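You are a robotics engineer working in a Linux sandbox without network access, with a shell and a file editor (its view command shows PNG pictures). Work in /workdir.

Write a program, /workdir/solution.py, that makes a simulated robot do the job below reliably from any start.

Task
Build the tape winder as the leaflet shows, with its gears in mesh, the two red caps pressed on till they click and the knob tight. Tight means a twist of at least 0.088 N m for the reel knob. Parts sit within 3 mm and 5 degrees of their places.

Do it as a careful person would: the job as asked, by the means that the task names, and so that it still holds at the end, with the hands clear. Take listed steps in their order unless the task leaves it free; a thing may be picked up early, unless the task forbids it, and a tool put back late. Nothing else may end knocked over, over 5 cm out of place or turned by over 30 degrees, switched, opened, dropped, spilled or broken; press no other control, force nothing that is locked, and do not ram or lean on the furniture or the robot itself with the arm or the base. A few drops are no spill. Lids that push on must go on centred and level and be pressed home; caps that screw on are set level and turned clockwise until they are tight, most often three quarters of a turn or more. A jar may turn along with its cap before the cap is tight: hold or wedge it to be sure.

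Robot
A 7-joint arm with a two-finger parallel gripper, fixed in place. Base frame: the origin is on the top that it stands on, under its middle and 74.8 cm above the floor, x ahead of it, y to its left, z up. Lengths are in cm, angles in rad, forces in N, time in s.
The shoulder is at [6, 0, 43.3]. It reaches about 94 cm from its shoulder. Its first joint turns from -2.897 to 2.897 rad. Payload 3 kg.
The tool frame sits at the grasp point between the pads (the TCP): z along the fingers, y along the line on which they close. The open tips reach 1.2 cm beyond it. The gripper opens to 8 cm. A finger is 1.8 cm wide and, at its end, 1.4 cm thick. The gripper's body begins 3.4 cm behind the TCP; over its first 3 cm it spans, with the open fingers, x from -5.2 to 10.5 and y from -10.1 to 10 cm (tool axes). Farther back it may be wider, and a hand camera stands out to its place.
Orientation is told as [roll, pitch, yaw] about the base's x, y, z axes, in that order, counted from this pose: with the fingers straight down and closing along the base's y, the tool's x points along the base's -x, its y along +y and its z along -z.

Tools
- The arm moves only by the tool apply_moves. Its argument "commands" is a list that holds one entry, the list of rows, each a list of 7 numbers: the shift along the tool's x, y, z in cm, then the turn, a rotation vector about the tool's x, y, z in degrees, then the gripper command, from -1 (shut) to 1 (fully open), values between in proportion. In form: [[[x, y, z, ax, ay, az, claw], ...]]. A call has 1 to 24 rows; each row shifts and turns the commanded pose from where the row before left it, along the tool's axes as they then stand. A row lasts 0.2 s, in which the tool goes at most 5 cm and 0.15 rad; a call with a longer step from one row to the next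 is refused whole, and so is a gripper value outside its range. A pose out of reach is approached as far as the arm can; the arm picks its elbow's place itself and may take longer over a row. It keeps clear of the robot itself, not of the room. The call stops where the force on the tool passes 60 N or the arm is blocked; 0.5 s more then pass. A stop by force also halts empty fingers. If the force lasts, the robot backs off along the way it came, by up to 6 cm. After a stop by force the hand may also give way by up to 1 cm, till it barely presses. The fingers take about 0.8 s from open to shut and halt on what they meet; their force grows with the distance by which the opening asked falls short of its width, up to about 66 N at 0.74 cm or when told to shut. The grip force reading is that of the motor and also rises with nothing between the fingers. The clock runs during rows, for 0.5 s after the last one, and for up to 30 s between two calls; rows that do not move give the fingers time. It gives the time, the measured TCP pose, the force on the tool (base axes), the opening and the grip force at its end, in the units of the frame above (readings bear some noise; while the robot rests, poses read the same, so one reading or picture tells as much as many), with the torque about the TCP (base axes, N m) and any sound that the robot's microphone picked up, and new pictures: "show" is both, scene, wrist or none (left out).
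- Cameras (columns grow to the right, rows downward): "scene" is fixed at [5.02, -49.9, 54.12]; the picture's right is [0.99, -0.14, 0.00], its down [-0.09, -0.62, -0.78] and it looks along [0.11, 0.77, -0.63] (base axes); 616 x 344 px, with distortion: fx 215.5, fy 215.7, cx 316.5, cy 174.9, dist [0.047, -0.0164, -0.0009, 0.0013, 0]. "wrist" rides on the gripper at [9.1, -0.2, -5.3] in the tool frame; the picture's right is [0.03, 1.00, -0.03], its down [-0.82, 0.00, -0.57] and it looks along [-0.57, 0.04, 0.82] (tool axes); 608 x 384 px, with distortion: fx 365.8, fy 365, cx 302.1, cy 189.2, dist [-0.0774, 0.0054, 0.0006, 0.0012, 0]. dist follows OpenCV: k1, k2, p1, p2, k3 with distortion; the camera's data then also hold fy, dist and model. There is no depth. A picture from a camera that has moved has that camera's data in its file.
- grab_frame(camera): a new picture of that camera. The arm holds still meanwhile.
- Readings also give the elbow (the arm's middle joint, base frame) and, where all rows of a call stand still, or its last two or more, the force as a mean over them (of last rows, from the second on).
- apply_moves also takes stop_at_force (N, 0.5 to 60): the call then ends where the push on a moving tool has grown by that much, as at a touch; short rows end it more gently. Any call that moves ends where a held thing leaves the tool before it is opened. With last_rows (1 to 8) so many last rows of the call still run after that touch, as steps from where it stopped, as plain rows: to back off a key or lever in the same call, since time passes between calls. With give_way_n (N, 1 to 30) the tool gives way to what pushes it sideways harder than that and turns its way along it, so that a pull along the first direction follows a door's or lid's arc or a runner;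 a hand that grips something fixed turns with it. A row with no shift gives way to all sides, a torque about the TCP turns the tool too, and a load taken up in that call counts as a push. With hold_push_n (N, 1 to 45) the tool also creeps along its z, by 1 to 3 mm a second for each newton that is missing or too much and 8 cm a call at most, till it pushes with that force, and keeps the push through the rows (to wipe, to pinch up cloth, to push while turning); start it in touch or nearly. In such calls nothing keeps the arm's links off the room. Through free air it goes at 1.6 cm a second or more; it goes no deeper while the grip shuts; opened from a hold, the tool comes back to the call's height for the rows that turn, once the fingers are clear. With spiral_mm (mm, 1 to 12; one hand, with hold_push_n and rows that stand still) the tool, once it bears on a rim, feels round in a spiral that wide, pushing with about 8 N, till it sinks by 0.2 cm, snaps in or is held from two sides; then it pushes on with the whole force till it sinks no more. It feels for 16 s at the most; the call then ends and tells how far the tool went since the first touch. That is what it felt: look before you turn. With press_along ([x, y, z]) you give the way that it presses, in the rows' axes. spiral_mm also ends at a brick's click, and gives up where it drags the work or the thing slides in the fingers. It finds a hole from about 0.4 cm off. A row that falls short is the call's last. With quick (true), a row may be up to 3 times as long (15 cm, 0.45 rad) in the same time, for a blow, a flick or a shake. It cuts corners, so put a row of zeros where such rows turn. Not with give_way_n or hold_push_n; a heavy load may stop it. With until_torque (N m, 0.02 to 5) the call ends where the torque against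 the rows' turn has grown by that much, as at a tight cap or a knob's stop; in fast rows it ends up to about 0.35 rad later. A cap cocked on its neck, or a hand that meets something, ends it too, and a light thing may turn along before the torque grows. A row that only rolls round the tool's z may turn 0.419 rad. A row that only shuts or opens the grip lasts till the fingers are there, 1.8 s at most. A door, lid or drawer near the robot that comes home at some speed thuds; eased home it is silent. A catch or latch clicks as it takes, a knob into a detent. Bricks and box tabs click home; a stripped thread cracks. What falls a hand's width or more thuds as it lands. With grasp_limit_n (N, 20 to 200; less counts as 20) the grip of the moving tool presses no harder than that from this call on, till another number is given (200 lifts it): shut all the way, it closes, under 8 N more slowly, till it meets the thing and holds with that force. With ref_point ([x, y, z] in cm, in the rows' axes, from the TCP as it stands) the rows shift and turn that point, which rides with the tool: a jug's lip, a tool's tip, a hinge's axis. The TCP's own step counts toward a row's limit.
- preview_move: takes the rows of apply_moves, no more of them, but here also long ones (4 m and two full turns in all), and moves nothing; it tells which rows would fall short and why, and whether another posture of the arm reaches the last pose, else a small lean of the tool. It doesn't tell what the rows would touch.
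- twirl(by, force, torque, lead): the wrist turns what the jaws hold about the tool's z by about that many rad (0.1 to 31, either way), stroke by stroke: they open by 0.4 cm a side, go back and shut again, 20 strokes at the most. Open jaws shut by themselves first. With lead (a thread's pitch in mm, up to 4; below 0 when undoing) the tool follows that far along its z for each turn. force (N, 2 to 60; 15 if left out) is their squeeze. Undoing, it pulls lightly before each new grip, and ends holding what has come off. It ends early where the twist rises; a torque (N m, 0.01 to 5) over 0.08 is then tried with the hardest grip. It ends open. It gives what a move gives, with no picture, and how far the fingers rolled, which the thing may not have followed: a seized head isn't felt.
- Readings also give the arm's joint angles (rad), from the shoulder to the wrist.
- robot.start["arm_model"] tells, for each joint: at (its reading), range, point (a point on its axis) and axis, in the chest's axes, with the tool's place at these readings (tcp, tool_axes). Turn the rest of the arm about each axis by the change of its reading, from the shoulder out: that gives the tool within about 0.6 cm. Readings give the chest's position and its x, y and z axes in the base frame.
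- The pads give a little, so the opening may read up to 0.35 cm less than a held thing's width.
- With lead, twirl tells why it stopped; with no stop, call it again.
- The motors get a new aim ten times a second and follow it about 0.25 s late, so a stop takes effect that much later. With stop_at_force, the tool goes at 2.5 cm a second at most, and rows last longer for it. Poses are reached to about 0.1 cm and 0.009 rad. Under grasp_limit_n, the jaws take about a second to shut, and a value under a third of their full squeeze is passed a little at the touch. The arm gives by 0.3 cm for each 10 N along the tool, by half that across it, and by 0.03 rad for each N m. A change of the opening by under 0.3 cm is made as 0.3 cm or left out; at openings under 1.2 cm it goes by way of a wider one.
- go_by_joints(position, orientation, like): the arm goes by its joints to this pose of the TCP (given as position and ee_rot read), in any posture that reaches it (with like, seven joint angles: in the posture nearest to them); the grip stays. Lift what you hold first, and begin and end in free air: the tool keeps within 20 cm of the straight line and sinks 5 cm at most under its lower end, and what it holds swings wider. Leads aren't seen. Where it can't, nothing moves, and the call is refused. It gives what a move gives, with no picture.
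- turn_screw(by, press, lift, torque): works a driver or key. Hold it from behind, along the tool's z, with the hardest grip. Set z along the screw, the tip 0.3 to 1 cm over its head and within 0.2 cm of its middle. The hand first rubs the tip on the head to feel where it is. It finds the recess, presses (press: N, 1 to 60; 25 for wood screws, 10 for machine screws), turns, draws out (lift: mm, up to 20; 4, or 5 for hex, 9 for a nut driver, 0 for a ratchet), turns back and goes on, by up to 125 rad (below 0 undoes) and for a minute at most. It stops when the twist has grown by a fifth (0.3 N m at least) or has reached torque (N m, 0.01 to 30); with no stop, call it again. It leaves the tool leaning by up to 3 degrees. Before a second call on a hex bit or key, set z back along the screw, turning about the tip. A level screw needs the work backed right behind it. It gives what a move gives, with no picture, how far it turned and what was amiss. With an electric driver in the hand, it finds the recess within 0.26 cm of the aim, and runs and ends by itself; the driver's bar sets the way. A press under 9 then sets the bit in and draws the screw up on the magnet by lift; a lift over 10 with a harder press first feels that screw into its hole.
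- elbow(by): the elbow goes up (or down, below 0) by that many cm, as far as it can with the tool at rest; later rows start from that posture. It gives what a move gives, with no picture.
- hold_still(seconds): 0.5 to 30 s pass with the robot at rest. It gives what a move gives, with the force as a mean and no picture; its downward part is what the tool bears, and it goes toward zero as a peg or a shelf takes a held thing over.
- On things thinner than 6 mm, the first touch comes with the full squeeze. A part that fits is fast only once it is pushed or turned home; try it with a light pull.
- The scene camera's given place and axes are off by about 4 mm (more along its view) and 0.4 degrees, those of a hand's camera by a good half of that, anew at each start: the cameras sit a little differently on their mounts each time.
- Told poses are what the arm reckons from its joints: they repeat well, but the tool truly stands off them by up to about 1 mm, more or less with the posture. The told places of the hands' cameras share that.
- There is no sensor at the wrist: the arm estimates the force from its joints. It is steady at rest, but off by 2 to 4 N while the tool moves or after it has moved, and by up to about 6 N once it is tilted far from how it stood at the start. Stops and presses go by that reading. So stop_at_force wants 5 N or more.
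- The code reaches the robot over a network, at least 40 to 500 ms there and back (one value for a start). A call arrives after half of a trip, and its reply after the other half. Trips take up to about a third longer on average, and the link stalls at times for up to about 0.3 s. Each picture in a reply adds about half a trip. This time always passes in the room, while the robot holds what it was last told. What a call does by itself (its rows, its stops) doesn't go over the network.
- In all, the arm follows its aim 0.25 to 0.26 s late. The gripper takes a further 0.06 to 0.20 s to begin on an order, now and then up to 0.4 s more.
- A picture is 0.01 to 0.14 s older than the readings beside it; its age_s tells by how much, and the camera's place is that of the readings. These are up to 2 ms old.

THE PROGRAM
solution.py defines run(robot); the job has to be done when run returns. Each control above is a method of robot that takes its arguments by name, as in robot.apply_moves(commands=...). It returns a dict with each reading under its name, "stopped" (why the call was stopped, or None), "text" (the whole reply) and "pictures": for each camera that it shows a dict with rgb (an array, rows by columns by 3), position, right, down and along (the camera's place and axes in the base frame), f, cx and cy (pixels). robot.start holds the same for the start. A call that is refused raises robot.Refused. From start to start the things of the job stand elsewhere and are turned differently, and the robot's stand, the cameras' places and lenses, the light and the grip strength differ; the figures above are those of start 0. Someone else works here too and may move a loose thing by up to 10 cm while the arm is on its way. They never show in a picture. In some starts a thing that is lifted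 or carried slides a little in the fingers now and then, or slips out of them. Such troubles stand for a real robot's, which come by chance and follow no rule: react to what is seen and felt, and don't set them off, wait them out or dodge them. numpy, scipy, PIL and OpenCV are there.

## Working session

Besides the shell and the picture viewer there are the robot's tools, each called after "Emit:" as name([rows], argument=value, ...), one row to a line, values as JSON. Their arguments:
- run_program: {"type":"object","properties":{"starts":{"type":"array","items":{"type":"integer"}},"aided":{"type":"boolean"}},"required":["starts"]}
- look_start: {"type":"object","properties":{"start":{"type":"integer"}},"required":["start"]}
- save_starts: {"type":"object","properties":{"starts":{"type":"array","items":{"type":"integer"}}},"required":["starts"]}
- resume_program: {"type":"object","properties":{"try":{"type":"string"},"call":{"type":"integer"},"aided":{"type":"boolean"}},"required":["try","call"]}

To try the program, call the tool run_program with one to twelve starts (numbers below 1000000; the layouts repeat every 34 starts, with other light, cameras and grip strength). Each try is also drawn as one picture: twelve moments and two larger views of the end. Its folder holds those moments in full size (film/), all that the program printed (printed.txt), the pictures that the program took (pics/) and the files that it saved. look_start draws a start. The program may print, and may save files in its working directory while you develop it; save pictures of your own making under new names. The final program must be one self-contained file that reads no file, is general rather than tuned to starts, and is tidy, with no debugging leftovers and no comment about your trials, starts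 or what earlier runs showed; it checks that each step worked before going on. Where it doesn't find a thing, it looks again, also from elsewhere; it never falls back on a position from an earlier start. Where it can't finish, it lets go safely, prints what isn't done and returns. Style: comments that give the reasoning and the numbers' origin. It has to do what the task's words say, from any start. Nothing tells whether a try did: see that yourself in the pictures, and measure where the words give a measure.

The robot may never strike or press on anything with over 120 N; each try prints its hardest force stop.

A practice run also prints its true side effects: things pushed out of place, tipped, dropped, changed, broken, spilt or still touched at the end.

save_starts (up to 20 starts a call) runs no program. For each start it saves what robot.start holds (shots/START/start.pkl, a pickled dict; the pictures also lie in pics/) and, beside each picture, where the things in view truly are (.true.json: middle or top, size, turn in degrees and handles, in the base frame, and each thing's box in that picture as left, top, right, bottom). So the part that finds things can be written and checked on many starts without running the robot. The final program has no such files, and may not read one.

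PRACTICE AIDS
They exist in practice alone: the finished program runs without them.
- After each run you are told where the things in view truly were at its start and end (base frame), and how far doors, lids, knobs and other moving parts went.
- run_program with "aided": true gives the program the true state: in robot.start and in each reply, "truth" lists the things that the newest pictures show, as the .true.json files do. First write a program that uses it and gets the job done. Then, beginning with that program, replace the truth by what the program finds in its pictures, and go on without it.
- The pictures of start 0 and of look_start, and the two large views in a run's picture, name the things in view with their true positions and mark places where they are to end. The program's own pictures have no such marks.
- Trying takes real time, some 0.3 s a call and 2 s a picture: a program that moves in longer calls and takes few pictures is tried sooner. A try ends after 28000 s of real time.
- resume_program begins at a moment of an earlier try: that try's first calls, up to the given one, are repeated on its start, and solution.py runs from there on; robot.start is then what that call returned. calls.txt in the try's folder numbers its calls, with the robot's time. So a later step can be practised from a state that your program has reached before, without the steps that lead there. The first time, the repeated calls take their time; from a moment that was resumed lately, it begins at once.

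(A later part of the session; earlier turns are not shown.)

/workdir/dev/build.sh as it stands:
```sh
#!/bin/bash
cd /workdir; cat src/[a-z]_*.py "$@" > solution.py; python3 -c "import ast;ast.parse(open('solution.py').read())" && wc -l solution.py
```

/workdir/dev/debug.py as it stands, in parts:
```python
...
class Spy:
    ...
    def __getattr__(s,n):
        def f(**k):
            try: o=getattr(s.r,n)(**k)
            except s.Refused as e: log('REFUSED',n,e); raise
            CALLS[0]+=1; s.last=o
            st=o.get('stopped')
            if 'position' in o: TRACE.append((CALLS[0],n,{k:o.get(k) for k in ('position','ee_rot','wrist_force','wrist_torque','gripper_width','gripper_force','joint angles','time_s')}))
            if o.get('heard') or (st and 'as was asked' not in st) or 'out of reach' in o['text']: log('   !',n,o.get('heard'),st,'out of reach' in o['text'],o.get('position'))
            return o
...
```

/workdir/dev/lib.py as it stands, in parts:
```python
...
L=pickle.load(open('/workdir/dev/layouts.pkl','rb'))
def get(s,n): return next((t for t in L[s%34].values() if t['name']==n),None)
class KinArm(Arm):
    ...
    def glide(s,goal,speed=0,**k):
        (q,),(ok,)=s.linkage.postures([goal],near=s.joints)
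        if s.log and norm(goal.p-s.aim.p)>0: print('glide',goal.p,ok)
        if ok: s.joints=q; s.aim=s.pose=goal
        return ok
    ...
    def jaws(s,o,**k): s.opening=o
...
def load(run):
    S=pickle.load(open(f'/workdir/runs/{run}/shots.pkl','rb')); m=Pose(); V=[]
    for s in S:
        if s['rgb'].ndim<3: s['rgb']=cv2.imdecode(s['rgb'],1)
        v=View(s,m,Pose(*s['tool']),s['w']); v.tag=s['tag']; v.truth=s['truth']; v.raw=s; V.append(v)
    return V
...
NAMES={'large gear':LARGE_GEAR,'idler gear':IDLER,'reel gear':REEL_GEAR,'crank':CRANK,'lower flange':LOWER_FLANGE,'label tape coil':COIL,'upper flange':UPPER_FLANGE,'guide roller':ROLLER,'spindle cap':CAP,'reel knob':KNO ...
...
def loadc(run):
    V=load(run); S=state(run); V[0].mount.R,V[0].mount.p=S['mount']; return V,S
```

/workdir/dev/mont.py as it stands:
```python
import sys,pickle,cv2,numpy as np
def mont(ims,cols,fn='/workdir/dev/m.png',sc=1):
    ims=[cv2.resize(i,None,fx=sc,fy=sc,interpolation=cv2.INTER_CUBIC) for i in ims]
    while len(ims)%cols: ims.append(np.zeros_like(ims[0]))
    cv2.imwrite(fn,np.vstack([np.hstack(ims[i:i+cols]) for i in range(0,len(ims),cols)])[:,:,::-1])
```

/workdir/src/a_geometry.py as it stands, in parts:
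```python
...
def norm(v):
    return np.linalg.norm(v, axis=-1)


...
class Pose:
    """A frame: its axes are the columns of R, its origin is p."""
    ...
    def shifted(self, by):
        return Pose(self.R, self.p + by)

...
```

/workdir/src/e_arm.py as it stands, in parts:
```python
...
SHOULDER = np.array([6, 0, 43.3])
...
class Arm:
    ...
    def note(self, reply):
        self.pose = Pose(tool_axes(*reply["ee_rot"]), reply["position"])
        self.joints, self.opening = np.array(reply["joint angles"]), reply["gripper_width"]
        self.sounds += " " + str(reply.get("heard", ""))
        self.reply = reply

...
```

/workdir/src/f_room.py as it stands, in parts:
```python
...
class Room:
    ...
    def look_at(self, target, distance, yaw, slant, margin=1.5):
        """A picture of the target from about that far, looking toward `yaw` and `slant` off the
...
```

```bash
cd /workdir && W=220 dev/lg 022_start18 | awk '/crank/{f=1} f' | head -60; cat dev/lib.py; cat dev/ed.py
```

```text
[208] crank
[214] REFUSED go_by_joints it found no way there; nothing moved
[215] REFUSED go_by_joints it found no way there; nothing moved
[218]    ! apply_moves None None True [20.03 -4.9   7.82]
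[219]    ! apply_moves None None True [19.94 -4.87  8.76]
[219] TROUBLE the hand met something on its way down 3.010
[221]    ! apply_moves None None True [20.03 -4.89  8.86]
[221] crank
[234]   base 0.482 1 [-0.05 -0.05 -0.01] [-0.03 -0.    0.11]
[234]   gear 0.074 0.545
[234]   gear -0.180 0.458
[239] REFUSED go_by_joints it found no way there; nothing moved
[240] REFUSED go_by_joints it found no way there; nothing moved
[244]   close 0.453 [18.88 -8.6   2.59] [ 0.02  0.04 -0.03] 0.639 detour 0.750
[245] TROUBLE the fingers didn't get down round it 2.800
[247]    ! apply_moves None None True [20.45 -4.37  7.63]
[247] crank
[248] TROUBLE the hand can't get there 8.000
[250]    ! apply_moves None None True [20.89 -4.5   8.28]
[250] crank
[251] TROUBLE the hand can't get there 8.000
[253]    ! apply_moves None None True [21.25 -4.65  8.94]
[253] crank
[254] TROUBLE the hand can't get there 8.000
[256]    ! apply_moves None None True [21.63 -4.79  9.66]
[256] crank
[257] TROUBLE the hand can't get there 8.000
[259]    ! apply_moves None None True [22.33 -5.07 11.12]
[259] crank
[260] TROUBLE the hand can't get there 8.000
[262] crank
[263] TROUBLE the hand can't get there 8.000
[265]    ! apply_moves None stopped in row 3: the arm was blocked (upper arm on something outside); the commanded pose is now the measured one False [23.62 -5.73 14.44]
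[265] crank
[266] TROUBLE the hand can't get there 8.000
[268]    ! apply_moves None stopped in row 2: the arm was blocked (upper arm on something outside); the commanded pose is now the measured one False [23.84 -5.6  14.88]
[269]    ! apply_moves None None True [23.93 -5.55 15.07]
[269] real 1202.260 cpu 395.856
import glob,pickle,time,sys
for _f in sorted(glob.glob('/workdir/src/[a-z]_*.py')): exec(compile(open(_f).read(),_f,'exec'))
from mont import mont
def log(*a): print(*a)
def show(*a): pass
def checkpoint(*a): pass
np.set_printoptions(precision=2,suppress=True,linewidth=170)
class Fake:
    class Refused(Exception): pass
    def __init__(s,n): s.start=pickle.load(open(f'/workdir/shots/{n if n<36 else n%34}/start.pkl','rb'))
L=pickle.load(open('/workdir/dev/layouts.pkl','rb'))
def get(s,n): return next((t for t in L[s%34].values() if t['name']==n),None)
class KinArm(Arm):
    false_alarm=False
    log=False
    def glide(s,goal,speed=0,**k):
        (q,),(ok,)=s.linkage.postures([goal],near=s.joints)
        if s.log and norm(goal.p-s.aim.p)>0: print('glide',goal.p,ok)
        if ok: s.joints=q; s.aim=s.pose=goal
        return ok
    def swing(s,goal,q):
        if s.log: print('swing',goal.p,q)
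        s.joints=q; s.aim=s.pose=goal; return True
    def look(s): return None
    def jaws(s,o,**k): s.opening=o
def kin(n):
    arm=KinArm(Fake(n)); b=get(n,'winder base')
    if b is None:
        w=get(n,'work board'); P=Pose(turn(Z*np.radians(w['yaw'])),[*w['centre'][:2],w['foot_top_z'][1]]); P.p=P.out([0,4.8,0]); sc=1
    else: P=Pose(turn(Z*np.radians(b['yaw'])),[*b['centre'][:2],b['foot_top_z'][0]]); sc=b['size'][0]/20
    room=Room(arm,Thing(BASE,P,sc)); at=room.bench.into(arm.pose.p)
    if at[1]>0: arm.glide(Pose(arm.aim.R,room.bench.out([0,-2,at[2]])))
    return arm,room
def load(run):
    S=pickle.load(open(f'/workdir/runs/{run}/shots.pkl','rb')); m=Pose(); V=[]
    for s in S:
        if s['rgb'].ndim<3: s['rgb']=cv2.imdecode(s['rgb'],1)
        v=View(s,m,Pose(*s['tool']),s['w']); v.tag=s['tag']; v.truth=s['truth']; v.raw=s; V.append(v)
    return V
def overlay(v,things,k=2,others=(),col=(255,0,255)):
    im=cv2.resize(v.rgb,None,fx=k,fy=k,interpolation=cv2.INTER_CUBIC)
    for t in things:
        for x,y in (v.project(t.seen_edges(v,others)[0])+.5)*k-.5: im[int(round(y)),int(round(x))]=col
    return im
def crop(v,t,k=3,size=110,others=()):
    im=overlay(v,[t],k,others,(0,255,0)); c=(v.project(t.middle)+.5)*k
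    return cv2.getRectSubPix(im,(size*k,size*k),(float(round(c[0]))+.5,float(round(c[1]))+.5))
NAMES={'large gear':LARGE_GEAR,'idler gear':IDLER,'reel gear':REEL_GEAR,'crank':CRANK,'lower flange':LOWER_FLANGE,'label tape coil':COIL,'upper flange':UPPER_FLANGE,'guide roller':ROLLER,'spindle cap':CAP,'reel knob':KNOB}
def truths(V,sc):
    D={}
    for v in V:
        for t in v.truth or []:
            if t['name'] in NAMES and not any(k[0]==t['name'] and norm(np.array(k[1])-t['centre'])<1 for k in D): D[t['name'],tuple(t['centre'])]=t
    out=[]
    for t in D.values():
        k=NAMES[t['name']]; P=Pose(turn(Z*np.radians(t['yaw'])),t['centre']); P.p=P.out(-k.shape.middle*sc)
        out.append((k,Thing(k.shape,P,sc),t))
    return sorted(out,key=lambda o:KINDS.index(o[0]))
def calibrated(r):
    V=load(r); R,p,s,mR,mp=pickle.load(open('/workdir/dev/calib.pkl','rb'))[r]; V[0].mount.R,V[0].mount.p=mR,mp
    return V,Thing(BASE,Pose(R,p),s)
RUNS=list(pickle.load(open('/workdir/dev/calib.pkl','rb')))
def state(run,call=1e9):
    S=pickle.load(open(f'/workdir/runs/{run}/states.pkl','rb')); return S[max(c for c in S if c<=call)]
def loadc(run):
    V=load(run); S=state(run); V[0].mount.R,V[0].mount.p=S['mount']; return V,S
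def sub(f,a,b):
    import glob; f,=glob.glob('/workdir/src/%s_*.py'%f) if len(f)==1 else [f]
    s=open(f).read(); assert s.count(a)==1,(f,a,s.count(a)); open(f,'w').write(s.replace(a,b))
def func(f,name,new):
    """replace a def (method or function) by new text"""
    import ast,glob; f,=glob.glob('/workdir/src/%s_*.py'%f); s=open(f).read(); L=s.split('\n')
    n,=[n for n in ast.walk(ast.parse(s)) if isinstance(n,(ast.FunctionDef,ast.ClassDef)) and n.name==name]
    a=min([n.lineno]+[d.lineno for d in n.decorator_list])
    L[a-1:n.end_lineno]=new.strip('\n').split('\n') if new else []; open(f,'w').write('\n'.join(L))
```

```bash
cd /workdir/dev && cat > t19.py <<'E'
from lib import *
V,S=loadc('022_start28')
print([(i,v.tag) for i,v in enumerate(V) if 325<v.tag<445])
import sys
ims=[]
for v in V:
    if v.tag in (344,392,427,441,425,341):
        im=v.rgb.copy(); cv2.putText(im,str(v.tag),(5,20),0,.6,(255,255,0),2); ims.append(im)
        for t in v.truth or []:
            if t['name'] in('lower flange','reel gear','winder base'): print(v.tag,t['name'],t['centre'],t['yaw'],t.get('foot_top_z'),{k:t[k] for k in t if k not in('name','centre','yaw','foot_top_z','box','size')})
while len(ims)%2: ims.append(0*ims[0])
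cv2.imwrite('m.png',np.vstack([np.hstack(ims[i:i+2]) for i in range(0,len(ims),2)])[...,::-1])
T=pickle.load(open('/workdir/runs/022_start28/trace.pkl','rb'))
for c,n,r in T:
    if 344<=c<=360 or 394<=c<=409: print(c,n,r['position'],r['ee_rot'],r['wrist_force'],r['wrist_torque'],r['gripper_width'])
E
python3 t19.py
```

```text
[(66, 329), (67, 331), (68, 342), (69, 344), (70, 364), (71, 366), (72, 368), (73, 370), (74, 372), (75, 374), (76, 377), (77, 379), (78, 390), (79, 392), (80, 412), (81, 414), (82, 416), (83, 418), (84, 420), (85, 422), (86, 425), (87, 427), (88, 439), (89, 441)]
344 reel gear [55.4, 10.8, 3.7] -2.0 [1.8, 5.6] {'tilt': 0}
344 lower flange [55.5, 10.8, 9.2] 0.0 [8.4, 10.1] {'tilt': 2}
344 winder base [54.5, 10.9, 4.0] -2.0 [0.3, 7.7] {'tilt': 0}
392 reel gear [56.3, 5.8, 3.7] -8.0 [1.8, 5.6] {'tilt': 0}
392 lower flange [56.3, 5.8, 9.7] -98.0 [8.9, 10.5] {'tilt': 0}
392 winder base [55.4, 6.0, 4.0] -10.0 [0.3, 7.7] {'tilt': 0}
425 reel gear [39.3, 11.2, 2.2] -2.0 [0.3, 4.1] {'tilt': 0}
425 lower flange [39.3, 11.2, 3.4] -92.0 [2.6, 4.2] {'tilt': 0}
425 winder base [55.2, 6.1, 4.0] -10.0 [0.3, 7.7] {'tilt': 0}
427 reel gear [39.3, 11.2, 2.2] -2.0 [0.3, 4.1] {'tilt': 0}
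427 lower flange [39.3, 11.2, 3.4] -92.0 [2.6, 4.2] {'tilt': 0}
427 winder base [55.2, 6.1, 4.0] -10.0 [0.3, 7.7] {'tilt': 0}
441 reel gear [59.1, 7.3, 4.6] 8.0 [2.7, 6.5] {'tilt': 1}
441 lower flange [56.0, 5.9, 9.5] -97.0 [8.5, 10.5] {'tilt': 3}
441 winder base [58.2, 7.4, 4.0] -11.0 [0.3, 7.7] {'tilt': 0}
345 apply_moves [55.51, 10.86, 10.38] [0.004, 0.016, -0.25] [-1.3, -0.3, -0.8] [0.0, -0.2, -0.03] 2.16
346 apply_moves [55.47, 10.79, 9.99] [0.003, 0.024, -0.257] [1.2, -2.0, 0.3] [0.09, 0.18, -0.03] 2.16
347 apply_moves [55.56, 10.81, 9.77] [0.003, 0.024, -0.257] [-0.4, 0.7, -0.6] [-0.23, -0.06, -0.03] 2.16
348 apply_moves [55.44, 10.87, 7.38] [0.009, 0.018, -0.248] [0.7, -1.5, -0.5] [0.19, 0.06, 0.02] 2.16
349 apply_moves [55.51, 10.84, 6.65] [0.007, 0.014, -0.249] [0.0, 1.1, 3.0] [-0.2, 0.07, 0.06] 2.16
350 apply_moves [55.54, 10.84, 6.57] [0.004, 0.016, -0.249] [-3.0, -1.3, 7.5] [0.01, 0.08, 0.01] 2.16
351 apply_moves [55.53, 10.85, 6.54] [0.002, 0.014, -0.249] [-1.8, -1.1, 5.8] [-0.06, 0.13, -0.1] 2.16
352 apply_moves [55.53, 10.86, 6.53] [0.002, 0.014, -0.248] [-3.9, -2.2, 7.8] [-0.04, -0.03, -0.08] 2.16
353 apply_moves [55.53, 10.83, 10.42] [0.002, 0.018, -0.248] [-1.4, -2.4, -3.4] [0.03, 0.12, -0.3] 2.16
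354 apply_moves [57.89, -3.24, 9.54] [-0.003, 0.023, -0.349] [-0.9, -1.5, -0.9] [0.09, 0.02, -0.08] 2.18
355 apply_moves [57.99, -3.26, 7.54] [-0.005, 0.021, -0.351] [-0.2, -2.6, -0.8] [0.12, -0.03, -0.01] 2.18
356 apply_moves [57.99, -3.18, 3.14] [0.009, 0.009, -0.342] [0.1, -0.2, 0.1] [0.09, -0.1, -0.05] 2.18
357 apply_moves [57.9, -3.26, 5.05] [-0.002, 0.019, -0.349] [0.9, -0.2, -2.4] [0.05, 0.03, -0.21] 2.18
358 apply_moves [57.7, -3.58, 2.91] [0.031, 0.005, -0.347] [-1.5, -2.0, -1.0] [0.17, -0.01, -0.13] 2.16
359 apply_moves [57.74, -3.6, 2.87] [0.021, 0.005, -0.346] [1.5, -1.2, -0.8] [0.09, 0.27, -0.18] 3.07
360 apply_moves [57.76, -3.7, 5.33] [0.021, 0.005, -0.346] [-2.5, -0.2, -2.1] [0.04, -0.26, -0.19] 3.07
394 apply_moves [56.38, 5.73, 9.66] [-0.004, -0.007, -0.81] [0.7, -0.3, -1.8] [0.03, 0.03, 0.1] 2.18
395 apply_moves [56.41, 5.76, 9.42] [0.0, 0.002, -0.819] [-0.3, -0.1, -1.6] [-0.1, -0.13, -0.05] 2.18
396 apply_moves [56.37, 5.8, 6.62] [0.0, 0.002, -0.819] [-0.5, -2.8, 0.4] [0.23, 0.01, 0.0] 2.18
397 apply_moves [56.37, 5.79, 6.6] [-0.002, -0.003, -0.808] [-3.2, -4.0, 6.5] [0.25, 0.1, 0.05] 2.18
398 apply_moves [56.36, 5.79, 6.59] [0.002, -0.007, -0.812] [-1.5, -2.6, 4.6] [-0.07, 0.15, -0.06] 2.18
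399 apply_moves [56.39, 5.8, 6.15] [0.002, -0.004, -0.812] [-1.7, -3.0, 4.7] [0.07, 0.14, 0.01] 2.18
400 apply_moves [56.42, 5.8, 6.13] [-0.004, -0.001, -0.81] [-1.5, -2.0, 4.0] [0.0, 0.11, -0.1] 2.18
401 apply_moves [56.37, 5.77, 10.14] [-0.002, -0.001, -0.81] [-1.6, -0.8, -2.9] [0.01, -0.12, -0.14] 2.18
402 apply_moves [56.35, 5.79, 11.6] [-0.002, -0.001, -0.81] [-0.7, -0.1, -2.5] [-0.05, -0.12, -0.14] 2.18
403 go_by_joints [38.5, 11.54, 11.84] [-0.003, 0.0, -0.697] [1.7, -0.3, -0.4] [0.12, 0.17, -0.02] 2.18
404 apply_moves [38.55, 11.5, 7.31] [0.0, -0.002, -0.698] [0.5, -0.2, -0.1] [-0.07, 0.12, 0.08] 2.18
405 apply_moves [38.57, 11.49, 4.82] [0.0, -0.002, -0.698] [0.1, 0.0, 0.5] [-0.05, -0.04, 0.0] 2.18
406 apply_moves [38.53, 11.49, 6.83] [0.0, -0.002, -0.698] [0.4, -2.2, -3.7] [0.21, 0.04, -0.13] 2.18
407 apply_moves [38.56, 11.48, 4.81] [0.0, -0.002, -0.698] [-0.8, -0.6, -0.8] [0.0, 0.06, 0.02] 2.18
408 apply_moves [38.56, 11.48, 4.8] [0.0, -0.002, -0.698] [-0.6, -0.2, -1.7] [-0.03, 0.06, 0.02] 3.09
409 apply_moves [38.53, 11.49, 7.31] [0.0, -0.002, -0.698] [-1.0, -2.7, -1.9] [0.26, -0.13, -0.2] 3.09
```

View /workdir/dev/m.png

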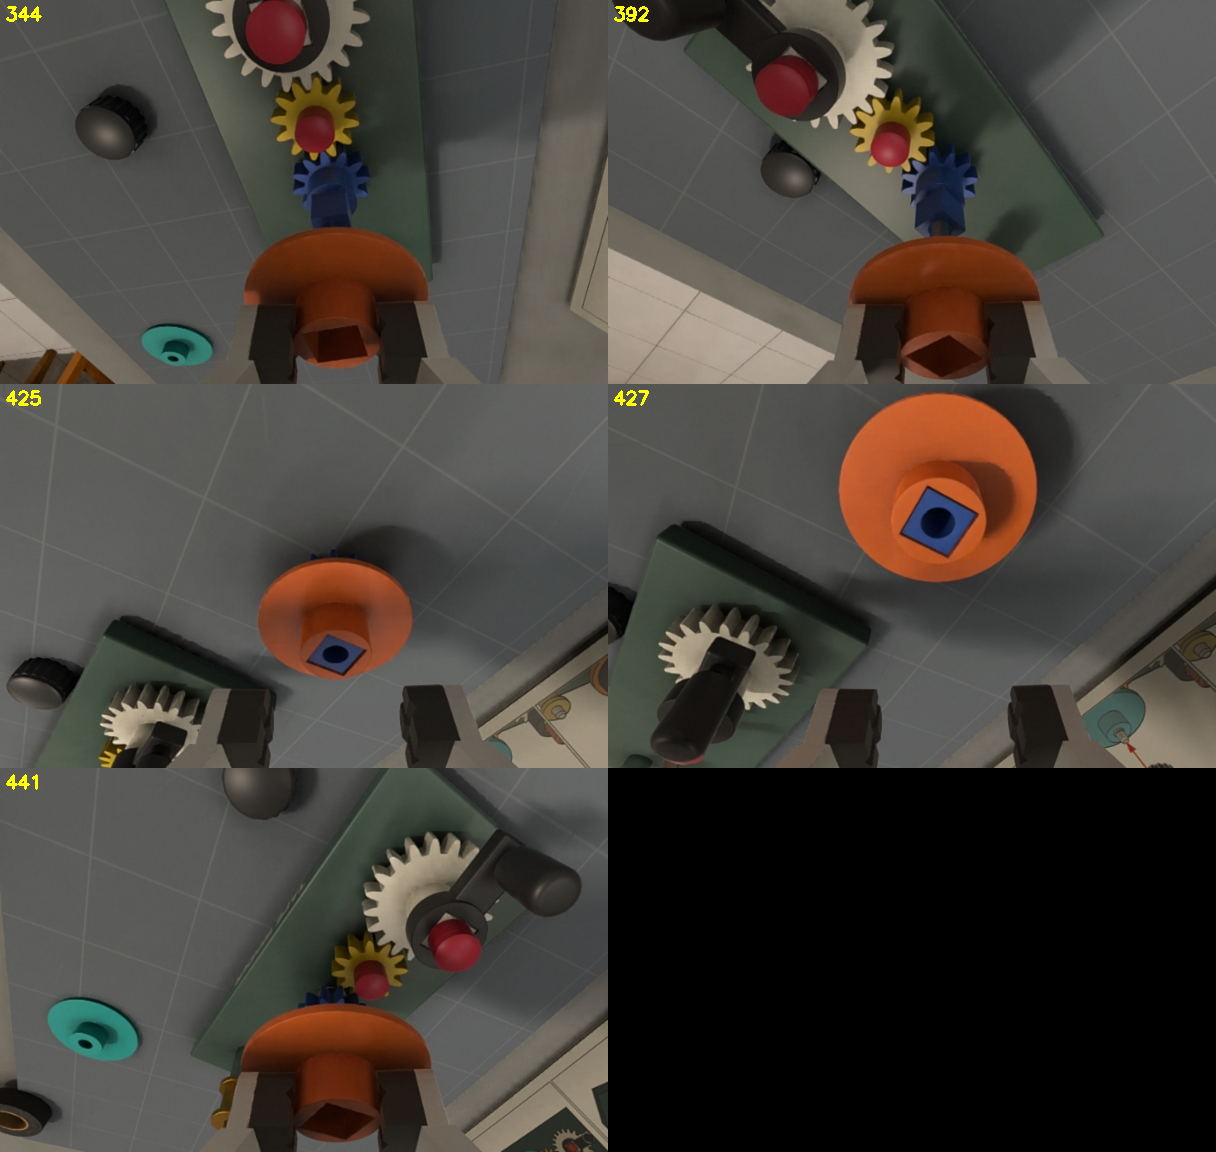

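```bash
cd /workdir && for r in runs/01[5-9]_* runs/02*; do [ -f $r/log.txt ] || continue; echo "$r $(grep -m1 '] base' $r/log.txt | awk '{print $(NF-1)}')"; awk '/^\[[0-9]+\] [a-z]/{k=$2" "$3} /   down/{if(k~/lower|crank|idler/) printf "    %s %s\n",k,$0}' $r/log.txt | cut -c1-100; done 2>/dev/null | head -150
```

```text
runs/017_start1 1.013
    idler gear [114]   down [0.09 0.05 0.07] [-0.8 -1.1 -1.6] 3.360 35.000
    crank  [216]   down [-0.02 -0.03  0.06] [-0.5 -1.3 -1.2] 2.640 34.400
    lower flange [304]   down [0.   0.01 0.11] [ 1.9 -1.7 -0.7] 2.350 34.700
runs/017_start13 1.048
    idler gear [111]   down [0.05 0.   0.07] [-1.3 -0.4  0.7] 3.500 35.200
    crank  [215]   down [-0.02  0.02  0.07] [-0.6 -2.1  3.3] 2.730 33.800
    lower flange [286]   down [-0.09  0.02  0.13] [-1.9 -1.  -0.5] 2.420 33.100
runs/017_start18 1.027
    idler gear [136]   down [ 0.01 -0.02  0.05] [-1.  -1.2  0.8] 3.420 34.900
runs/017_start22 0.933
    idler gear [112]   down [-0.01 -0.03  0.09] [-0.3 -0.3  1.7] 3.090 32.800
    crank  [216]   down [0.02 0.01 0.09] [ 0.6 -0.5  2.3] 2.440 33.000
    lower flange [284]   down [-0.02  0.04  0.11] [-1.4  0.   0.8] 2.140 33.100
runs/017_start6 1.075
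    idler gear [114]   down [0.06 0.01 0.04] [ 0.  -1.3  1.6] 3.560 31.500
    crank  [242]   down [-0.08  0.09  0.8 ] [-0.8 -1.   0. ] 2.810 32.700
    crank  [243]   down [-0.06  0.06 -0.06] [-5.2 -1.5  3.4] 2.810 33.200
    lower flange [333]   down [-0.03 -0.04  1.61] [-0.4 -0.1  2.4] 2.470 32.800
    lower flange [334]   down [-0.01 -0.01  0.17] [-6.1 -1.2  8.5] 2.470 32.100
runs/017_start7 0.953
    idler gear [130]   down [ 0.   -0.    0.05] [ 0.8  1.4 -0.4] 3.160 35.100
    crank  [236]   down [-0.01 -0.03  0.03] [-2.7  2.   5.6] 2.480 38.000
    lower flange [307]   down [ 0.03 -0.01  0.09] [-0.1  2.8  1.4] 2.130 37.100
runs/020_start1 1.013
runs/020_start22 0.933
runs/021_start18 
runs/022_start1 1.012
    idler gear [114]   down [0.04 0.04 0.09] [ 1.6 -1.8 -0.3] 3.360 35.000
    crank  [216]   down [0.01 0.02 0.01] [ 0.9 -1.1  0.5] 2.640 34.900
    lower flange [305]   down [0.03 0.04 0.12] [ 1.1 -1.6 -1.1] 2.350 35.800
runs/022_start16 1.041
    idler gear [132]   down [0.04 0.09 0.1 ] [0.  0.2 0.6] 3.460 32.900
    crank  [299]   down [0.05 0.   0.05] [ 0.  -0.7  0.9] 2.710 32.800
    lower flange [384]   down [-0.    0.01  0.12] [-0.1 -0.3 -0.6] 2.380 32.900
runs/022_start18 1.028
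    idler gear [132]   down [-0.01 -0.01  0.11] [-0.9 -0.4  0.2] 3.420 35.000
runs/022_start19 0.970
    idler gear [112]   down [0.04 0.01 0.13] [0.2 0.4 2.7] 3.220 34.000
    crank  [255]   down [0.   0.   0.03] [0.7 0.1 2.5] 2.520 37.500
    lower flange [317]   down [-0.02  0.03  1.42] [-0.4  0.9  2.2] 2.230 33.100
    lower flange [318]   down [-0.05  0.02  0.16] [-2.  -0.1  3. ] 2.230 33.400
runs/022_start2 0.992
    idler gear [148]   down [0.11 0.01 0.03] [1.1 1.  2.2] 3.290 36.700
    crank  [342]   down [-0.03  0.03  0.05] [-0.8 -1.   2.3] 2.600 35.000
    lower flange [412]   down [-0.04  0.06  0.15] [-0.5  0.7  1.3] 2.250 37.000
runs/022_start22 0.932
    idler gear [122]   down [-0.   -0.    0.02] [-0.6 -0.3  2.9] 3.110 32.700
    crank  [226]   down [-0.02  0.04  0.77] [-0.5 -1.4  1.4] 2.440 33.200
    crank  [227]   down [-0.05  0.03  0.04] [-1.7  3.5  3.8] 2.440 32.700
    lower flange [315]   down [-0.05  0.02  0.08] [ 1.1 -0.6  1.4] 2.140 32.900
runs/022_start23 1.012
    idler gear [135]   down [ 0.02 -0.02  0.06] [-0.1  1.2  4.4] 3.360 35.900
    crank  [235]   down [-0.1 -0.   0.1] [-0.1  1.4  0.9] 2.630 36.100
    lower flange [301]   down [0.03 0.01 0.13] [0.1 0.3 1.5] 2.320 35.900
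runs/022_start28 0.952
    idler gear [155]   down [0.01 0.02 0.03] [0.2 1.7 1.1] 3.150 38.000
    crank  [262]   down [0.02 0.06 0.13] [-0.4 -0.7  0.1] 2.480 39.000
    lower flange [348]   down [-0.07  0.04  1.45] [ 0.7 -1.5 -0.5] 2.160 38.600
    lower flange [349]   down [0.   0.01 0.72] [0.  1.1 3. ] 2.160 38.800
    lower flange [350]   down [0.03 0.01 0.64] [-3.  -1.3  7.5] 2.160 38.600
    lower flange [351]   down [0.02 0.02 0.61] [-1.8 -1.1  5.8] 2.160 38.300
    lower flange [352]   down [0.02 0.03 0.6 ] [-3.9 -2.2  7.8] 2.160 38.100
    lower flange [396]   down [-0.01  0.04  1.05] [-0.5 -2.8  0.4] 2.180 37.300
    lower flange [397]   down [-0.01  0.03  1.03] [-3.2 -4.   6.5] 2.180 38.200
    lower flange [398]   down [-0.02  0.03  1.02] [-1.5 -2.6  4.6] 2.180 37.800
    lower flange [399]   down [0.01 0.04 0.58] [-1.7 -3.   4.7] 2.180 38.300
    lower flange [400]   down [0.04 0.04 0.56] [-1.5 -2.   4. ] 2.180 37.400
    lower flange [449]   down [-0.01 -0.11  3.08] [ 0.7 -0.8 -0.3] 2.160 38.300
    lower flange [450]   down [ 0.16  0.14 -2.36] [ 1.  -0.8 -1.3] 2.160 38.100
runs/022_start29 1.024
    idler gear [115]   down [ 0.   -0.02  0.04] [-0.1 -0.4  0.8] 3.390 37.100
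    crank  [276]   down [ 0.   -0.04  0.1 ] [-1.1  0.4  0.6] 2.660 37.100
    lower flange [346]   down [-0.01 -0.03  0.11] [-1.3  0.   1.1] 2.340 37.700
runs/022_start6 1.076
    idler gear [115]   down [0.09 0.01 0.05] [-2.   0.   1.5] 3.590 33.200
    crank  [262]   down [-0.    0.05  0.05] [ 0.1 -2.6 -0.7] 2.810 32.800
    lower flange [352]   down [-0.08 -0.    0.14] [ 1.5 -1.8  2.1] 2.470 31.700
```

```bash
cd /workdir && cat dev/resume.py; cat dev/exp4.py | head -40; sed -n 398,403p runs/022_start28/calls.txt | cut -c1-200
```

```text
import sys,pickle,base64,subprocess
# resume.py RUN CALL [extra.py]: builds a solution.py that goes on from the last checkpoint at or before CALL
S=pickle.load(open(f'/workdir/runs/{sys.argv[1]}/states.pkl','rb')); k=max(c for c in S if c<=int(sys.argv[2])); print(list(S),k)
open('/workdir/dev/_res.py','w').write(f"""
import base64
STATE=pickle.loads(base64.b64decode({base64.b64encode(pickle.dumps(S[k]))!r}))
def resumed(b): print([s.kind.name for s in itertools.dropwhile(b.do,[s for s in STEPS if s not in b.room.mounted])])
def _run(robot):
    robot.start['pictures']=robot.grab_frame(camera='wrist')['pictures']
    b=Builder(robot); restore(b,STATE); resumed(b)
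""")
subprocess.run(['/workdir/dev/build.sh','dev/debug.py','dev/_res.py']+sys.argv[3:])

def _run(robot):
    b=Builder(robot); b.find_base(); arm=b.arm; ims=[]
    part,grasp=b.approach(COIL); checkpoint(b)
    b.room.travel(grasp.before,grasp.joints)
    def st(t):
        o=robot.grab_frame(camera='wrist'); print(t,'%.2f'%(arm.opening-grasp.width),arm.reply['gripper_force'],arm.reply['stopped'],[(t['centre'],t['foot_top_z'],t['tilt'],t['yaw']) for t in o['truth'] if 'coil' in t['name']])
        im=o['pictures']['wrist']['rgb'][200:,150:450].copy(); cv2.putText(im,t,(5,20),0,.6,(255,255,0),2); ims.append(im)
    for h in (0.04,0.25,0.45,0.65):
        arm.jaws(grasp.width+1)
        arm.ease(grasp.tool.shifted(Z*(h-0.2+0.5)),2); arm.ease(grasp.tool.shifted(Z*(h-0.2)),1)
        print('h',h,arm.pose.p-grasp.tool.p,arm.reply['wrist_force'])
        for d in (0,0.06,0.12,0.2,0.35,0.6):
            arm.jaws(grasp.width+.7,grasp_limit_n=200); arm.jaws(grasp.width-d); f=arm.reply['gripper_force']; arm.note(robot.hold_still(seconds=3)); st('h%.2f d%.2f f%.1f'%(h,d,f))
    arm.jaws(8)
    im=np.vstack([np.hstack(ims[k:k+6]) for k in (0,6,12,18)])[...,::-1]
    cv2.imwrite('x.png',np.uint8(255*(im/255.)**.6))
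398 663.5 s apply_moves
399 668.9 s apply_moves
400 674.4 s apply_moves
401 677.2 s apply_moves
402 679.3 s apply_moves
403 680.9 s go_by_joints
```

```bash
cd /workdir && cat > dev/exp6.py <<'E'

def resumed(b):
    arm=b.arm; robot=b.robot; arm.claw=-1; ims=[]
    def st(t):
        r=arm.reply
        o=robot.grab_frame(camera='wrist'); print(t,r['position'],r['wrist_force'],r['wrist_torque'],r['gripper_width'],r.get('heard'),[(t['name'][:6],t['centre'],t['foot_top_z'],t['tilt'],t['yaw']) for t in o['truth'] if t['name'] in('lower flange','reel gear')])
        im=o['pictures']['wrist']['rgb'][150:,150:450].copy(); cv2.putText(im,t,(5,20),0,.6,(255,255,0),2); ims.append(im)
    st('start')
    arm.glide(arm.aim.shifted(1.0*Z),1); st('up1')
    arm.glide(arm.aim.shifted(1.0*Z),1); st('up2')
    arm.glide(arm.aim.shifted(-1.6*Z),1); st('down')
    for k in range(8):
        arm.glide(arm.aim.shifted(-0.15*Z),1); st('d%d'%k)
    arm.jaws(3.2); st('open')
    cv2.imwrite('x.png',np.vstack([np.hstack(ims[k:k+4]) for k in (1,5,9)])[...,::-1])
E
python3 dev/resume.py 022_start28 400 dev/exp6.py
```

```text
1814 solution.py
[26, 33, 75, 126, 161, 208, 235, 267, 306, 360, 409, 455, 484, 512, 540, 568, 596] 360
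```

Emit:
resume_program(try="022_start28", call=400, aided=true)

```text
start 28: the program ran to its end; ended at 693 s after 26 calls; force stops 1, the hardest at 88 N; side effects: winder low flange is still touched; picture: runs/023_start28/film.png
truly, at the start (base frame, cm): large gear middle [38.3, 10.2, 1.9], turned -85.0 degrees; idler gear middle [38.8, -1.0, 0.8], turned -45.0 degrees; reel gear middle [88.3, 7.6, 1.3], turned 59.0 degrees; crank middle [30.3, 4.7, 2.0], turned 61.0 degrees; lower flange middle [82.9, 18.1, 1.1], turned 15.0 degrees; label tape coil middle [79.7, -9.7, 0.9], turned -86.0 degrees; upper flange middle [68.2, -4.4, 0.9], turned 94.0 degrees; guide roller middle [78.9, 6.1, 1.3], turned 140.0 degrees; spindle cap middle [32.1, 12.9, 0.9], turned 147.0 degrees; spindle cap middle [48.7, -3.0, 0.9], turned -57.0 degrees; reel knob middle [51.1, 1.9, 0.9], turned 152.0 degrees; leaflet middle [51.1, 33.7, 12.5], turned 0.0 degrees; winder base middle [54.5, 10.9, 4.0], turned -2.0 degrees; work board middle [54.3, 6.0, -0.1], turned -2.0 degrees
truly, at the end (base frame, cm): large gear middle [49.6, 7.0, 3.4], turned 172.0 degrees; idler gear middle [53.4, 6.3, 2.3], turned 90.0 degrees; reel gear middle [56.3, 5.8, 3.7], turned -7.0 degrees; crank middle [48.5, 7.1, 5.8], turned -7.0 degrees; lower flange middle [56.3, 5.8, 5.3], turned -97.0 degrees; label tape coil middle [79.8, -9.8, 0.9], turned -85.0 degrees; upper flange middle [68.3, -4.5, 0.9], turned 94.0 degrees; guide roller middle [62.3, 3.2, 4.9], turned 114.0 degrees; spindle cap middle [49.6, 7.0, 5.7], turned 107.0 degrees; spindle cap middle [53.4, 6.3, 3.4], turned -82.0 degrees; reel knob middle [51.1, 1.0, 0.9], turned 153.0 degrees; winder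 base middle [55.4, 6.0, 4.0], turned -10.0 degrees; work board middle [54.4, 5.8, -0.1], turned -2.0 degrees; leaflet middle [51.1, 33.7, 12.5], turned 0.0 degrees
start [34.58, 29.44, 25.84] [-1.5, -2.0, 4.0] [0.0, 0.11, -0.1] 2.18 None [('reel g', [56.3, 5.8, 3.7], [1.8, 5.6], 0, -8.0), ('lower ', [56.4, 5.8, 5.4], [4.5, 6.2], 1, -98.0)]
up1 [56.38, 5.76, 6.87] [-0.6, 0.6, -2.9] [-0.08, -0.01, -0.1] 2.18 None [('reel g', [56.3, 5.8, 4.5], [2.6, 6.4], 0, -8.0), ('lower ', [56.3, 5.8, 6.1], [5.3, 7.0], 0, -98.0)]
up2 [56.35, 5.77, 7.85] [-1.1, -0.3, -2.8] [-0.04, -0.08, -0.2] 2.18 None [('reel g', [56.3, 5.8, 5.4], [3.5, 7.3], 0, -8.0), ('lower ', [56.3, 5.8, 7.1], [6.2, 7.9], 1, -98.0)]
down [56.39, 5.77, 6.27] [1.3, -0.4, 0.1] [0.03, 0.17, 0.13] 2.18 None [('reel g', [56.3, 5.8, 3.9], [2.0, 5.8], 0, -8.0), ('lower ', [56.4, 5.8, 5.5], [4.7, 6.4], 0, -98.0)]
d0 [56.37, 5.79, 6.12] [0.2, -0.2, -0.6] [0.02, 0.05, 0.14] 2.18 None [('reel g', [56.3, 5.8, 3.7], [1.8, 5.6], 0, -8.0), ('lower ', [56.4, 5.8, 5.4], [4.5, 6.2], 0, -98.0)]
d1 [56.37, 5.79, 6.11] [-0.9, 0.1, 2.3] [0.0, 0.05, 0.15] 2.18 None [('reel g', [56.3, 5.8, 3.7], [1.8, 5.6], 0, -8.0), ('lower ', [56.4, 5.8, 5.4], [4.5, 6.2], 1, -98.0)]
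d2 [56.38, 5.8, 6.11] [-2.4, -0.5, 7.3] [0.01, 0.16, 0.16] 2.18 None [('reel g', [56.3, 5.8, 3.7], [1.8, 5.6], 0, -8.0), ('lower ', [56.4, 5.8, 5.4], [4.5, 6.2], 1, -98.0)]
d3 [56.39, 5.8, 6.1] [-3.6, -0.6, 10.2] [0.0, 0.18, 0.16] 2.18 None [('reel g', [56.3, 5.8, 3.7], [1.8, 5.6], 0, -8.0), ('lower ', [56.4, 5.8, 5.3], [4.5, 6.2], 1, -98.0)]
d4 [56.39, 5.8, 6.09] [-6.1, -0.8, 15.5] [-0.01, 0.22, 0.15] 2.18 None [('reel g', [56.3, 5.8, 3.7], [1.8, 5.6], 0, -8.0), ('lower ', [56.4, 5.8, 5.3], [4.5, 6.2], 1, -98.0)]
d5 [56.39, 5.8, 6.09] [-6.5, -0.9, 17.5] [0.01, 0.24, 0.16] 2.18 None [('reel g', [56.3, 5.8, 3.7], [1.8, 5.6], 0, -8.0), ('lower ', [56.4, 5.8, 5.3], [4.5, 6.2], 1, -98.0)]
d6 [56.4, 5.8, 6.07] [-7.7, -1.0, 20.2] [-0.03, 0.25, 0.16] 2.18 None [('reel g', [56.3, 5.8, 3.7], [1.8, 5.6], 0, -8.0), ('lower ', [56.4, 5.8, 5.3], [4.5, 6.2], 1, -98.0)]
d7 [56.43, 5.8, 6.03] [-8.4, -1.0, 24.0] [-0.05, 0.33, 0.18] 2.18 None [('reel g', [56.3, 5.8, 3.7], [1.8, 5.6], 0, -8.0), ('lower ', [56.4, 5.8, 5.3], [4.4, 6.2], 2, -98.0)]
open [56.43, 5.79, 6.03] [0.7, -2.7, -1.9] [0.23, 0.19, 0.06] 3.19 None [('reel g', [56.3, 5.8, 3.7], [1.8, 5.6], 0, -7.0), ('lower ', [56.3, 5.8, 5.3], [4.4, 6.2], 1, -97.0)]
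```

```bash
cd /workdir && cat > dev/exp6.py <<'E'

def resumed(b):
    arm=b.arm; robot=b.robot; arm.claw=-1; ims=[]
    def st(t):
        r=arm.reply
        o=robot.grab_frame(camera='wrist'); print(t,r['position'],r['wrist_force'],r['wrist_torque'],r['gripper_width'],r.get('heard'),[(t['name'][:6],t['centre'],t['foot_top_z'],t['tilt'],t['yaw']) for t in o['truth'] if t['name'] in('lower flange','reel gear')])
        im=o['pictures']['wrist']['rgb'].copy(); cv2.putText(im,t,(5,20),0,.6,(255,255,0),2); ims.append(im)
    arm.jaws(3.2); st('open')
    p0=arm.aim
    arm.glide(arm.aim.shifted(3.0*Z),3); st('up')
    arm.note(robot.hold_still(seconds=10)); st('wait')
    arm.glide(arm.aim@Pose(p=[-4,0,0]),3); st('side')
    for d,y,s in ((14,1.5,0.95),(14,0.6,0.95)):
        try: b.room.look_at(np.array([56.3,5.8,4.5]),d,y,s,0.6); st('look')
        except Trouble as e: print(e)
    while len(ims)<6: ims.append(ims[0]*0)
    cv2.imwrite('x.png',np.uint8(255*(np.vstack([np.hstack(ims[k:k+2]) for k in (0,2,4)])[...,::-1]/255.)**.7))
E
python3 - <<'E'
import pickle,subprocess
E
sed -i 's/k=max(c for c in S if c<=int(sys.argv\[2\]))/k=max(c for c in S if c<=int(sys.argv[2]))/' dev/resume.py; python3 dev/resume.py 022_start28 409 dev/exp6.py
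```

```text
1816 solution.py
[26, 33, 75, 126, 161, 208, 235, 267, 306, 360, 409, 455, 484, 512, 540, 568, 596] 409
```

Emit:
resume_program(try="022_start28", call=400, aided=true)

```text
start 28: the program ran to its end; ended at 703 s after 15 calls; force stops 0; side effects: none; picture: runs/024_start28/film.png
truly, at the start (base frame, cm): large gear middle [38.3, 10.2, 1.9], turned -85.0 degrees; idler gear middle [38.8, -1.0, 0.8], turned -45.0 degrees; reel gear middle [88.3, 7.6, 1.3], turned 59.0 degrees; crank middle [30.3, 4.7, 2.0], turned 61.0 degrees; lower flange middle [82.9, 18.1, 1.1], turned 15.0 degrees; label tape coil middle [79.7, -9.7, 0.9], turned -86.0 degrees; upper flange middle [68.2, -4.4, 0.9], turned 94.0 degrees; guide roller middle [78.9, 6.1, 1.3], turned 140.0 degrees; spindle cap middle [32.1, 12.9, 0.9], turned 147.0 degrees; spindle cap middle [48.7, -3.0, 0.9], turned -57.0 degrees; reel knob middle [51.1, 1.9, 0.9], turned 152.0 degrees; leaflet middle [51.1, 33.7, 12.5], turned 0.0 degrees; winder base middle [54.5, 10.9, 4.0], turned -2.0 degrees; work board middle [54.3, 6.0, -0.1], turned -2.0 degrees
truly, at the end (base frame, cm): large gear middle [49.6, 7.0, 3.4], turned 172.0 degrees; idler gear middle [53.4, 6.3, 2.3], turned 90.0 degrees; reel gear middle [56.3, 5.8, 3.7], turned -8.0 degrees; crank middle [48.5, 7.1, 5.8], turned -7.0 degrees; lower flange middle [56.3, 5.8, 4.9], turned -98.0 degrees; label tape coil middle [79.8, -9.8, 0.9], turned -85.0 degrees; upper flange middle [68.3, -4.5, 0.9], turned 94.0 degrees; guide roller middle [62.3, 3.2, 4.9], turned 114.0 degrees; spindle cap middle [49.6, 7.0, 5.7], turned 107.0 degrees; spindle cap middle [53.4, 6.3, 3.4], turned -82.0 degrees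; reel knob middle [51.1, 1.0, 0.9], turned 153.0 degrees; winder base middle [55.4, 6.0, 4.0], turned -10.0 degrees; work board middle [54.4, 5.8, -0.1], turned -2.0 degrees; leaflet middle [51.1, 33.7, 12.5], turned 0.0 degrees
open [56.38, 5.82, 6.11] [0.1, -1.8, -0.8] [0.1, -0.02, -0.11] 3.17 None [('reel g', [56.3, 5.8, 3.7], [1.8, 5.6], 0, -8.0), ('lower ', [56.3, 5.8, 4.9], [4.1, 5.7], 0, -98.0)]
up [56.39, 5.77, 8.88] [-1.1, -2.0, -2.9] [0.09, -0.07, -0.14] 3.17 None [('reel g', [56.3, 5.8, 3.7], [1.8, 5.6], 0, -8.0), ('lower ', [56.3, 5.8, 4.9], [4.1, 5.7], 0, -98.0)]
wait [56.39, 5.75, 8.87] [-1.1, -2.0, -2.8] [0.09, -0.08, -0.15] 3.17 None [('reel g', [56.3, 5.8, 3.7], [1.8, 5.6], 0, -8.0), ('lower ', [56.3, 5.8, 4.9], [4.1, 5.7], 0, -98.0)]
side [59.11, 2.84, 8.84] [0.3, -1.3, -1.1] [0.0, 0.22, -0.09] 3.17 None [('reel g', [56.3, 5.8, 3.7], [1.8, 5.6], 0, -8.0), ('lower ', [56.3, 5.8, 4.9], [4.1, 5.7], 0, -98.0)]
look [55.62, 3.91, 10.54] [0.1, -0.7, -0.7] [0.25, 0.03, 0.05] 3.17 None [('reel g', [56.3, 5.8, 3.7], [1.8, 5.6], 0, -8.0), ('lower ', [56.3, 5.8, 4.9], [4.1, 5.7], 0, -98.0)]
look [54.46, 5.17, 10.47] [0.6, -0.9, 0.0] [0.1, -0.06, 0.0] 3.17 None [('reel g', [56.3, 5.8, 3.7], [1.8, 5.6], 0, -8.0), ('lower ', [56.3, 5.8, 4.9], [4.1, 5.7], 0, -98.0)]
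```

```bash
cd /workdir/dev && cat > t20.py <<'E'
from lib import *
V,S=loadc('022_start18')
T=pickle.load(open('/workdir/runs/022_start18/trace.pkl','rb'))
for c,n,r in T:
    if 208<=c<=222 or 236<=c<=250: print(c,n[:5],r['position'],r['ee_rot'],r['wrist_force'],np.array(r['joint angles']))
print(S['start']['arm_model'])
ims=[v.rgb for v in V if 238<v.tag<246]
sc=cv2.imread('/workdir/shots/18/pics/000_scene.png')[...,::-1]
cv2.imwrite('m.png',np.vstack([np.hstack(ims[:2]),cv2.resize(sc,(1216,679))])[...,::-1])
for s in range(34):
    near=sorted((norm((np.array(t['centre'])-SHOULDER)[:2]),t['name'],t['centre'],t['yaw']) for t in L[s].values() if t['name'] in NAMES)
    if near[0][0]<23: print(s,[(round(a,1),b,c,d) for a,b,c,d in near if a<23])
E
python3 t20.py
```

```text
209 apply [50.59, -28.1, 8.56] [-0.003, -0.007, -0.585] [0.5, 0.7, -0.4] [-0.64  0.64  0.06  2.23 -0.15  0.27  0.13]
210 apply [50.57, -28.07, 11.98] [-0.003, -0.007, -0.585] [-0.4, 0.2, -1.2] [-0.66  0.54  0.08  2.27 -0.13  0.33  0.12]
211 go_by [26.87, -11.88, 12.3] [-0.002, -0.349, 2.878] [0.6, 0.4, -0.3] [-0.38  0.18 -0.12  2.94 -0.16  0.36 -3.21]
212 apply [21.64, -8.89, 7.76] [0.002, -0.349, 2.876] [0.2, -0.8, -0.6] [-0.34  0.4  -0.18  3.03 -0.29  0.06 -3.09]
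214 apply [21.69, -8.92, 9.75] [0.0, -0.351, 2.88] [-0.9, -1.0, -0.1] [-0.65  0.28 -0.03  3.03 -0.72  0.2  -2.82]
215 apply [26.88, -11.92, 12.3] [-0.005, -0.352, 2.88] [-0.9, -1.4, -1.2] [-0.83  0.19  0.25  2.93 -0.39  0.39 -3.06]
216 apply [34.59, -16.34, 12.27] [-0.005, -0.352, 2.88] [0.0, 0.8, 0.4] [-0.82  0.31  0.27  2.67 -0.34  0.55 -3.1 ]
217 go_by [27.67, -7.59, 7.75] [0.0, -0.351, 2.883] [-0.8, 0.5, -0.2] [-1.32  0.56  0.64  2.8  -1.18  0.52 -2.38]
218 apply [20.03, -4.9, 7.82] [0.0, -0.351, 2.883] [0.5, -0.8, 0.6] [-1.3   0.52  0.47  2.95 -1.51  0.42 -2.17]
219 apply [19.94, -4.87, 8.76] [0.0, -0.351, 2.883] [-0.6, -2.2, 0.4] [-1.32  0.46  0.5   2.99 -1.44  0.41 -2.23]
220 apply [19.93, -4.87, 8.75] [0.0, -0.353, 2.883] [-0.6, -2.2, 0.4] [-1.32  0.46  0.5   2.99 -1.44  0.41 -2.23]
221 apply [20.03, -4.89, 8.86] [0.0, -0.353, 2.883] [-1.1, -2.3, 0.3] [-1.32  0.46  0.5   2.99 -1.42  0.41 -2.23]
222 apply [20.03, -4.89, 8.86] [0.0, -0.353, 2.883] [-1.1, -2.3, 0.2] [-1.32  0.46  0.5   2.99 -1.42  0.41 -2.23]
236 go_by [24.18, -10.61, 9.77] [0.0, -0.353, 2.622] [-1.3, -1.2, 0.6] [-0.48  0.28 -0.03  2.99  0.06  0.23 -3.19]
237 apply [21.54, -9.11, 7.8] [0.0, -0.354, 2.62] [0.6, -1.5, -0.8] [-0.49  0.39  0.01  3.03  0.15  0.08 -3.25]
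239 apply [24.23, -10.59, 9.75] [0.0, -0.354, 2.62] [-0.8, -0.2, 0.8] [-0.43  0.28 -0.05  2.99  0.12  0.23 -3.22]
240 apply [26.75, -12.09, 12.29] [0.001, -0.351, 2.619] [-1.6, -0.7, 0.2] [-0.41  0.18 -0.1   2.94  0.06  0.38 -3.19]
241 apply [34.57, -16.7, 12.25] [0.002, -0.354, 2.62] [-0.9, 0.5, 0.1] [-0.42  0.3  -0.09  2.67  0.06  0.53 -3.19]
242 go_by [28.93, -6.9, 12.25] [0.005, -0.354, 2.618] [-0.6, -0.6, 0.2] [-1.41  0.33  0.84  2.91 -0.63  0.45 -2.54]
243 apply [20.45, -4.37, 7.64] [0.004, -0.354, 2.618] [0.0, -1.7, 0.5] [-0.39  0.44  0.28  3.03  0.91  0.02 -3.64]
245 apply [20.45, -4.37, 7.63] [0.004, -0.354, 2.618] [0.1, -1.7, 0.6] [-0.39  0.44  0.28  3.03  0.91  0.02 -3.64]
246 apply [20.45, -4.37, 7.63] [0.004, -0.354, 2.618] [0.1, -1.6, 0.6] [-0.39  0.44  0.28  3.03  0.91  0.02 -3.64]
247 apply [20.45, -4.37, 7.63] [0.004, -0.354, 2.618] [0.1, -1.6, 0.5] [-0.39  0.44  0.28  3.03  0.91  0.02 -3.64]
248 apply [20.45, -4.37, 7.62] [0.004, -0.354, 2.618] [0.2, -1.6, 0.5] [-0.39  0.44  0.28  3.03  0.91  0.02 -3.64]
249 apply [20.45, -4.37, 7.63] [0.004, -0.354, 2.618] [0.2, -1.5, 0.5] [-0.39  0.44  0.28  3.03  0.91  0.02 -3.64]
250 apply [20.89, -4.5, 8.28] [0.004, -0.354, 2.618] [-0.5, -0.7, -1.0] [-0.28  0.39  0.2   3.03  0.95  0.09 -3.66]
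{'at': [-1.37532, -0.25604, -0.0178, 2.76687, -0.0075, 0.63024, -1.38701], 'range': [[-2.86234, 2.86234], [-1.72788, 1.72788], [-2.86234, 2.86234], [0.10472, 3.03687], [-2.86234, 2.86234], [-0.57596, 3.12414], [-3.64774, 2.07694]], 'point': [[6.0, 0.0, 0.0], [6.0, 0.0, 0.0], [4.45, 7.85, 30.57], [5.85, 0.0, 32.66], [11.16, -28.83, 6.52], [11.16, -28.83, 6.52], [12.78, -37.48, -4.18]], 'axis': [[0.0, 0.0, 1.0], [0.981, 0.1942, 0.0], [-0.0492, 0.2485, 0.9674], [0.9842, 0.1773, 0.0045], [0.1081, -0.5798, -0.8076], [0.9831, 0.1832, 0.0001], [0.0002, -0.0005, -1.0]], 'slides': [False, False, False, False, False, False, False], 'tcp': [12.78, -37.49, -14.18], 'tool_axes': [[-1.0, -0.0004, -0.0002], [-0.0004, 1.0, -0.0005], [0.0002, -0.0005, -1.0]]}Traceback (most recent call last):
  File "/workdir/dev/t20.py", line 9, in <module>
    cv2.imwrite('m.png',np.vstack([np.hstack(ims[:2]),cv2.resize(sc,(1216,679))])[...,::-1])
                        ~~~~~~~~~^^^^^^^^^^^^^^^^^^^^^^^^^^^^^^^^^^^^^^^^^^^^^^^^
    return _nx.concatenate(arrs, 0, dtype=dtype, casting=casting)
           ~~~~~~~~~~~~~~~^^^^^^^^^^^^^^^^^^^^^^^^^^^^^^^^^^^^^^^
ValueError: all the input array dimensions except for the concatenation axis must match exactly, but along dimension 1, the array at index 0 has size 608 and the array at index 1 has size 1216
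```

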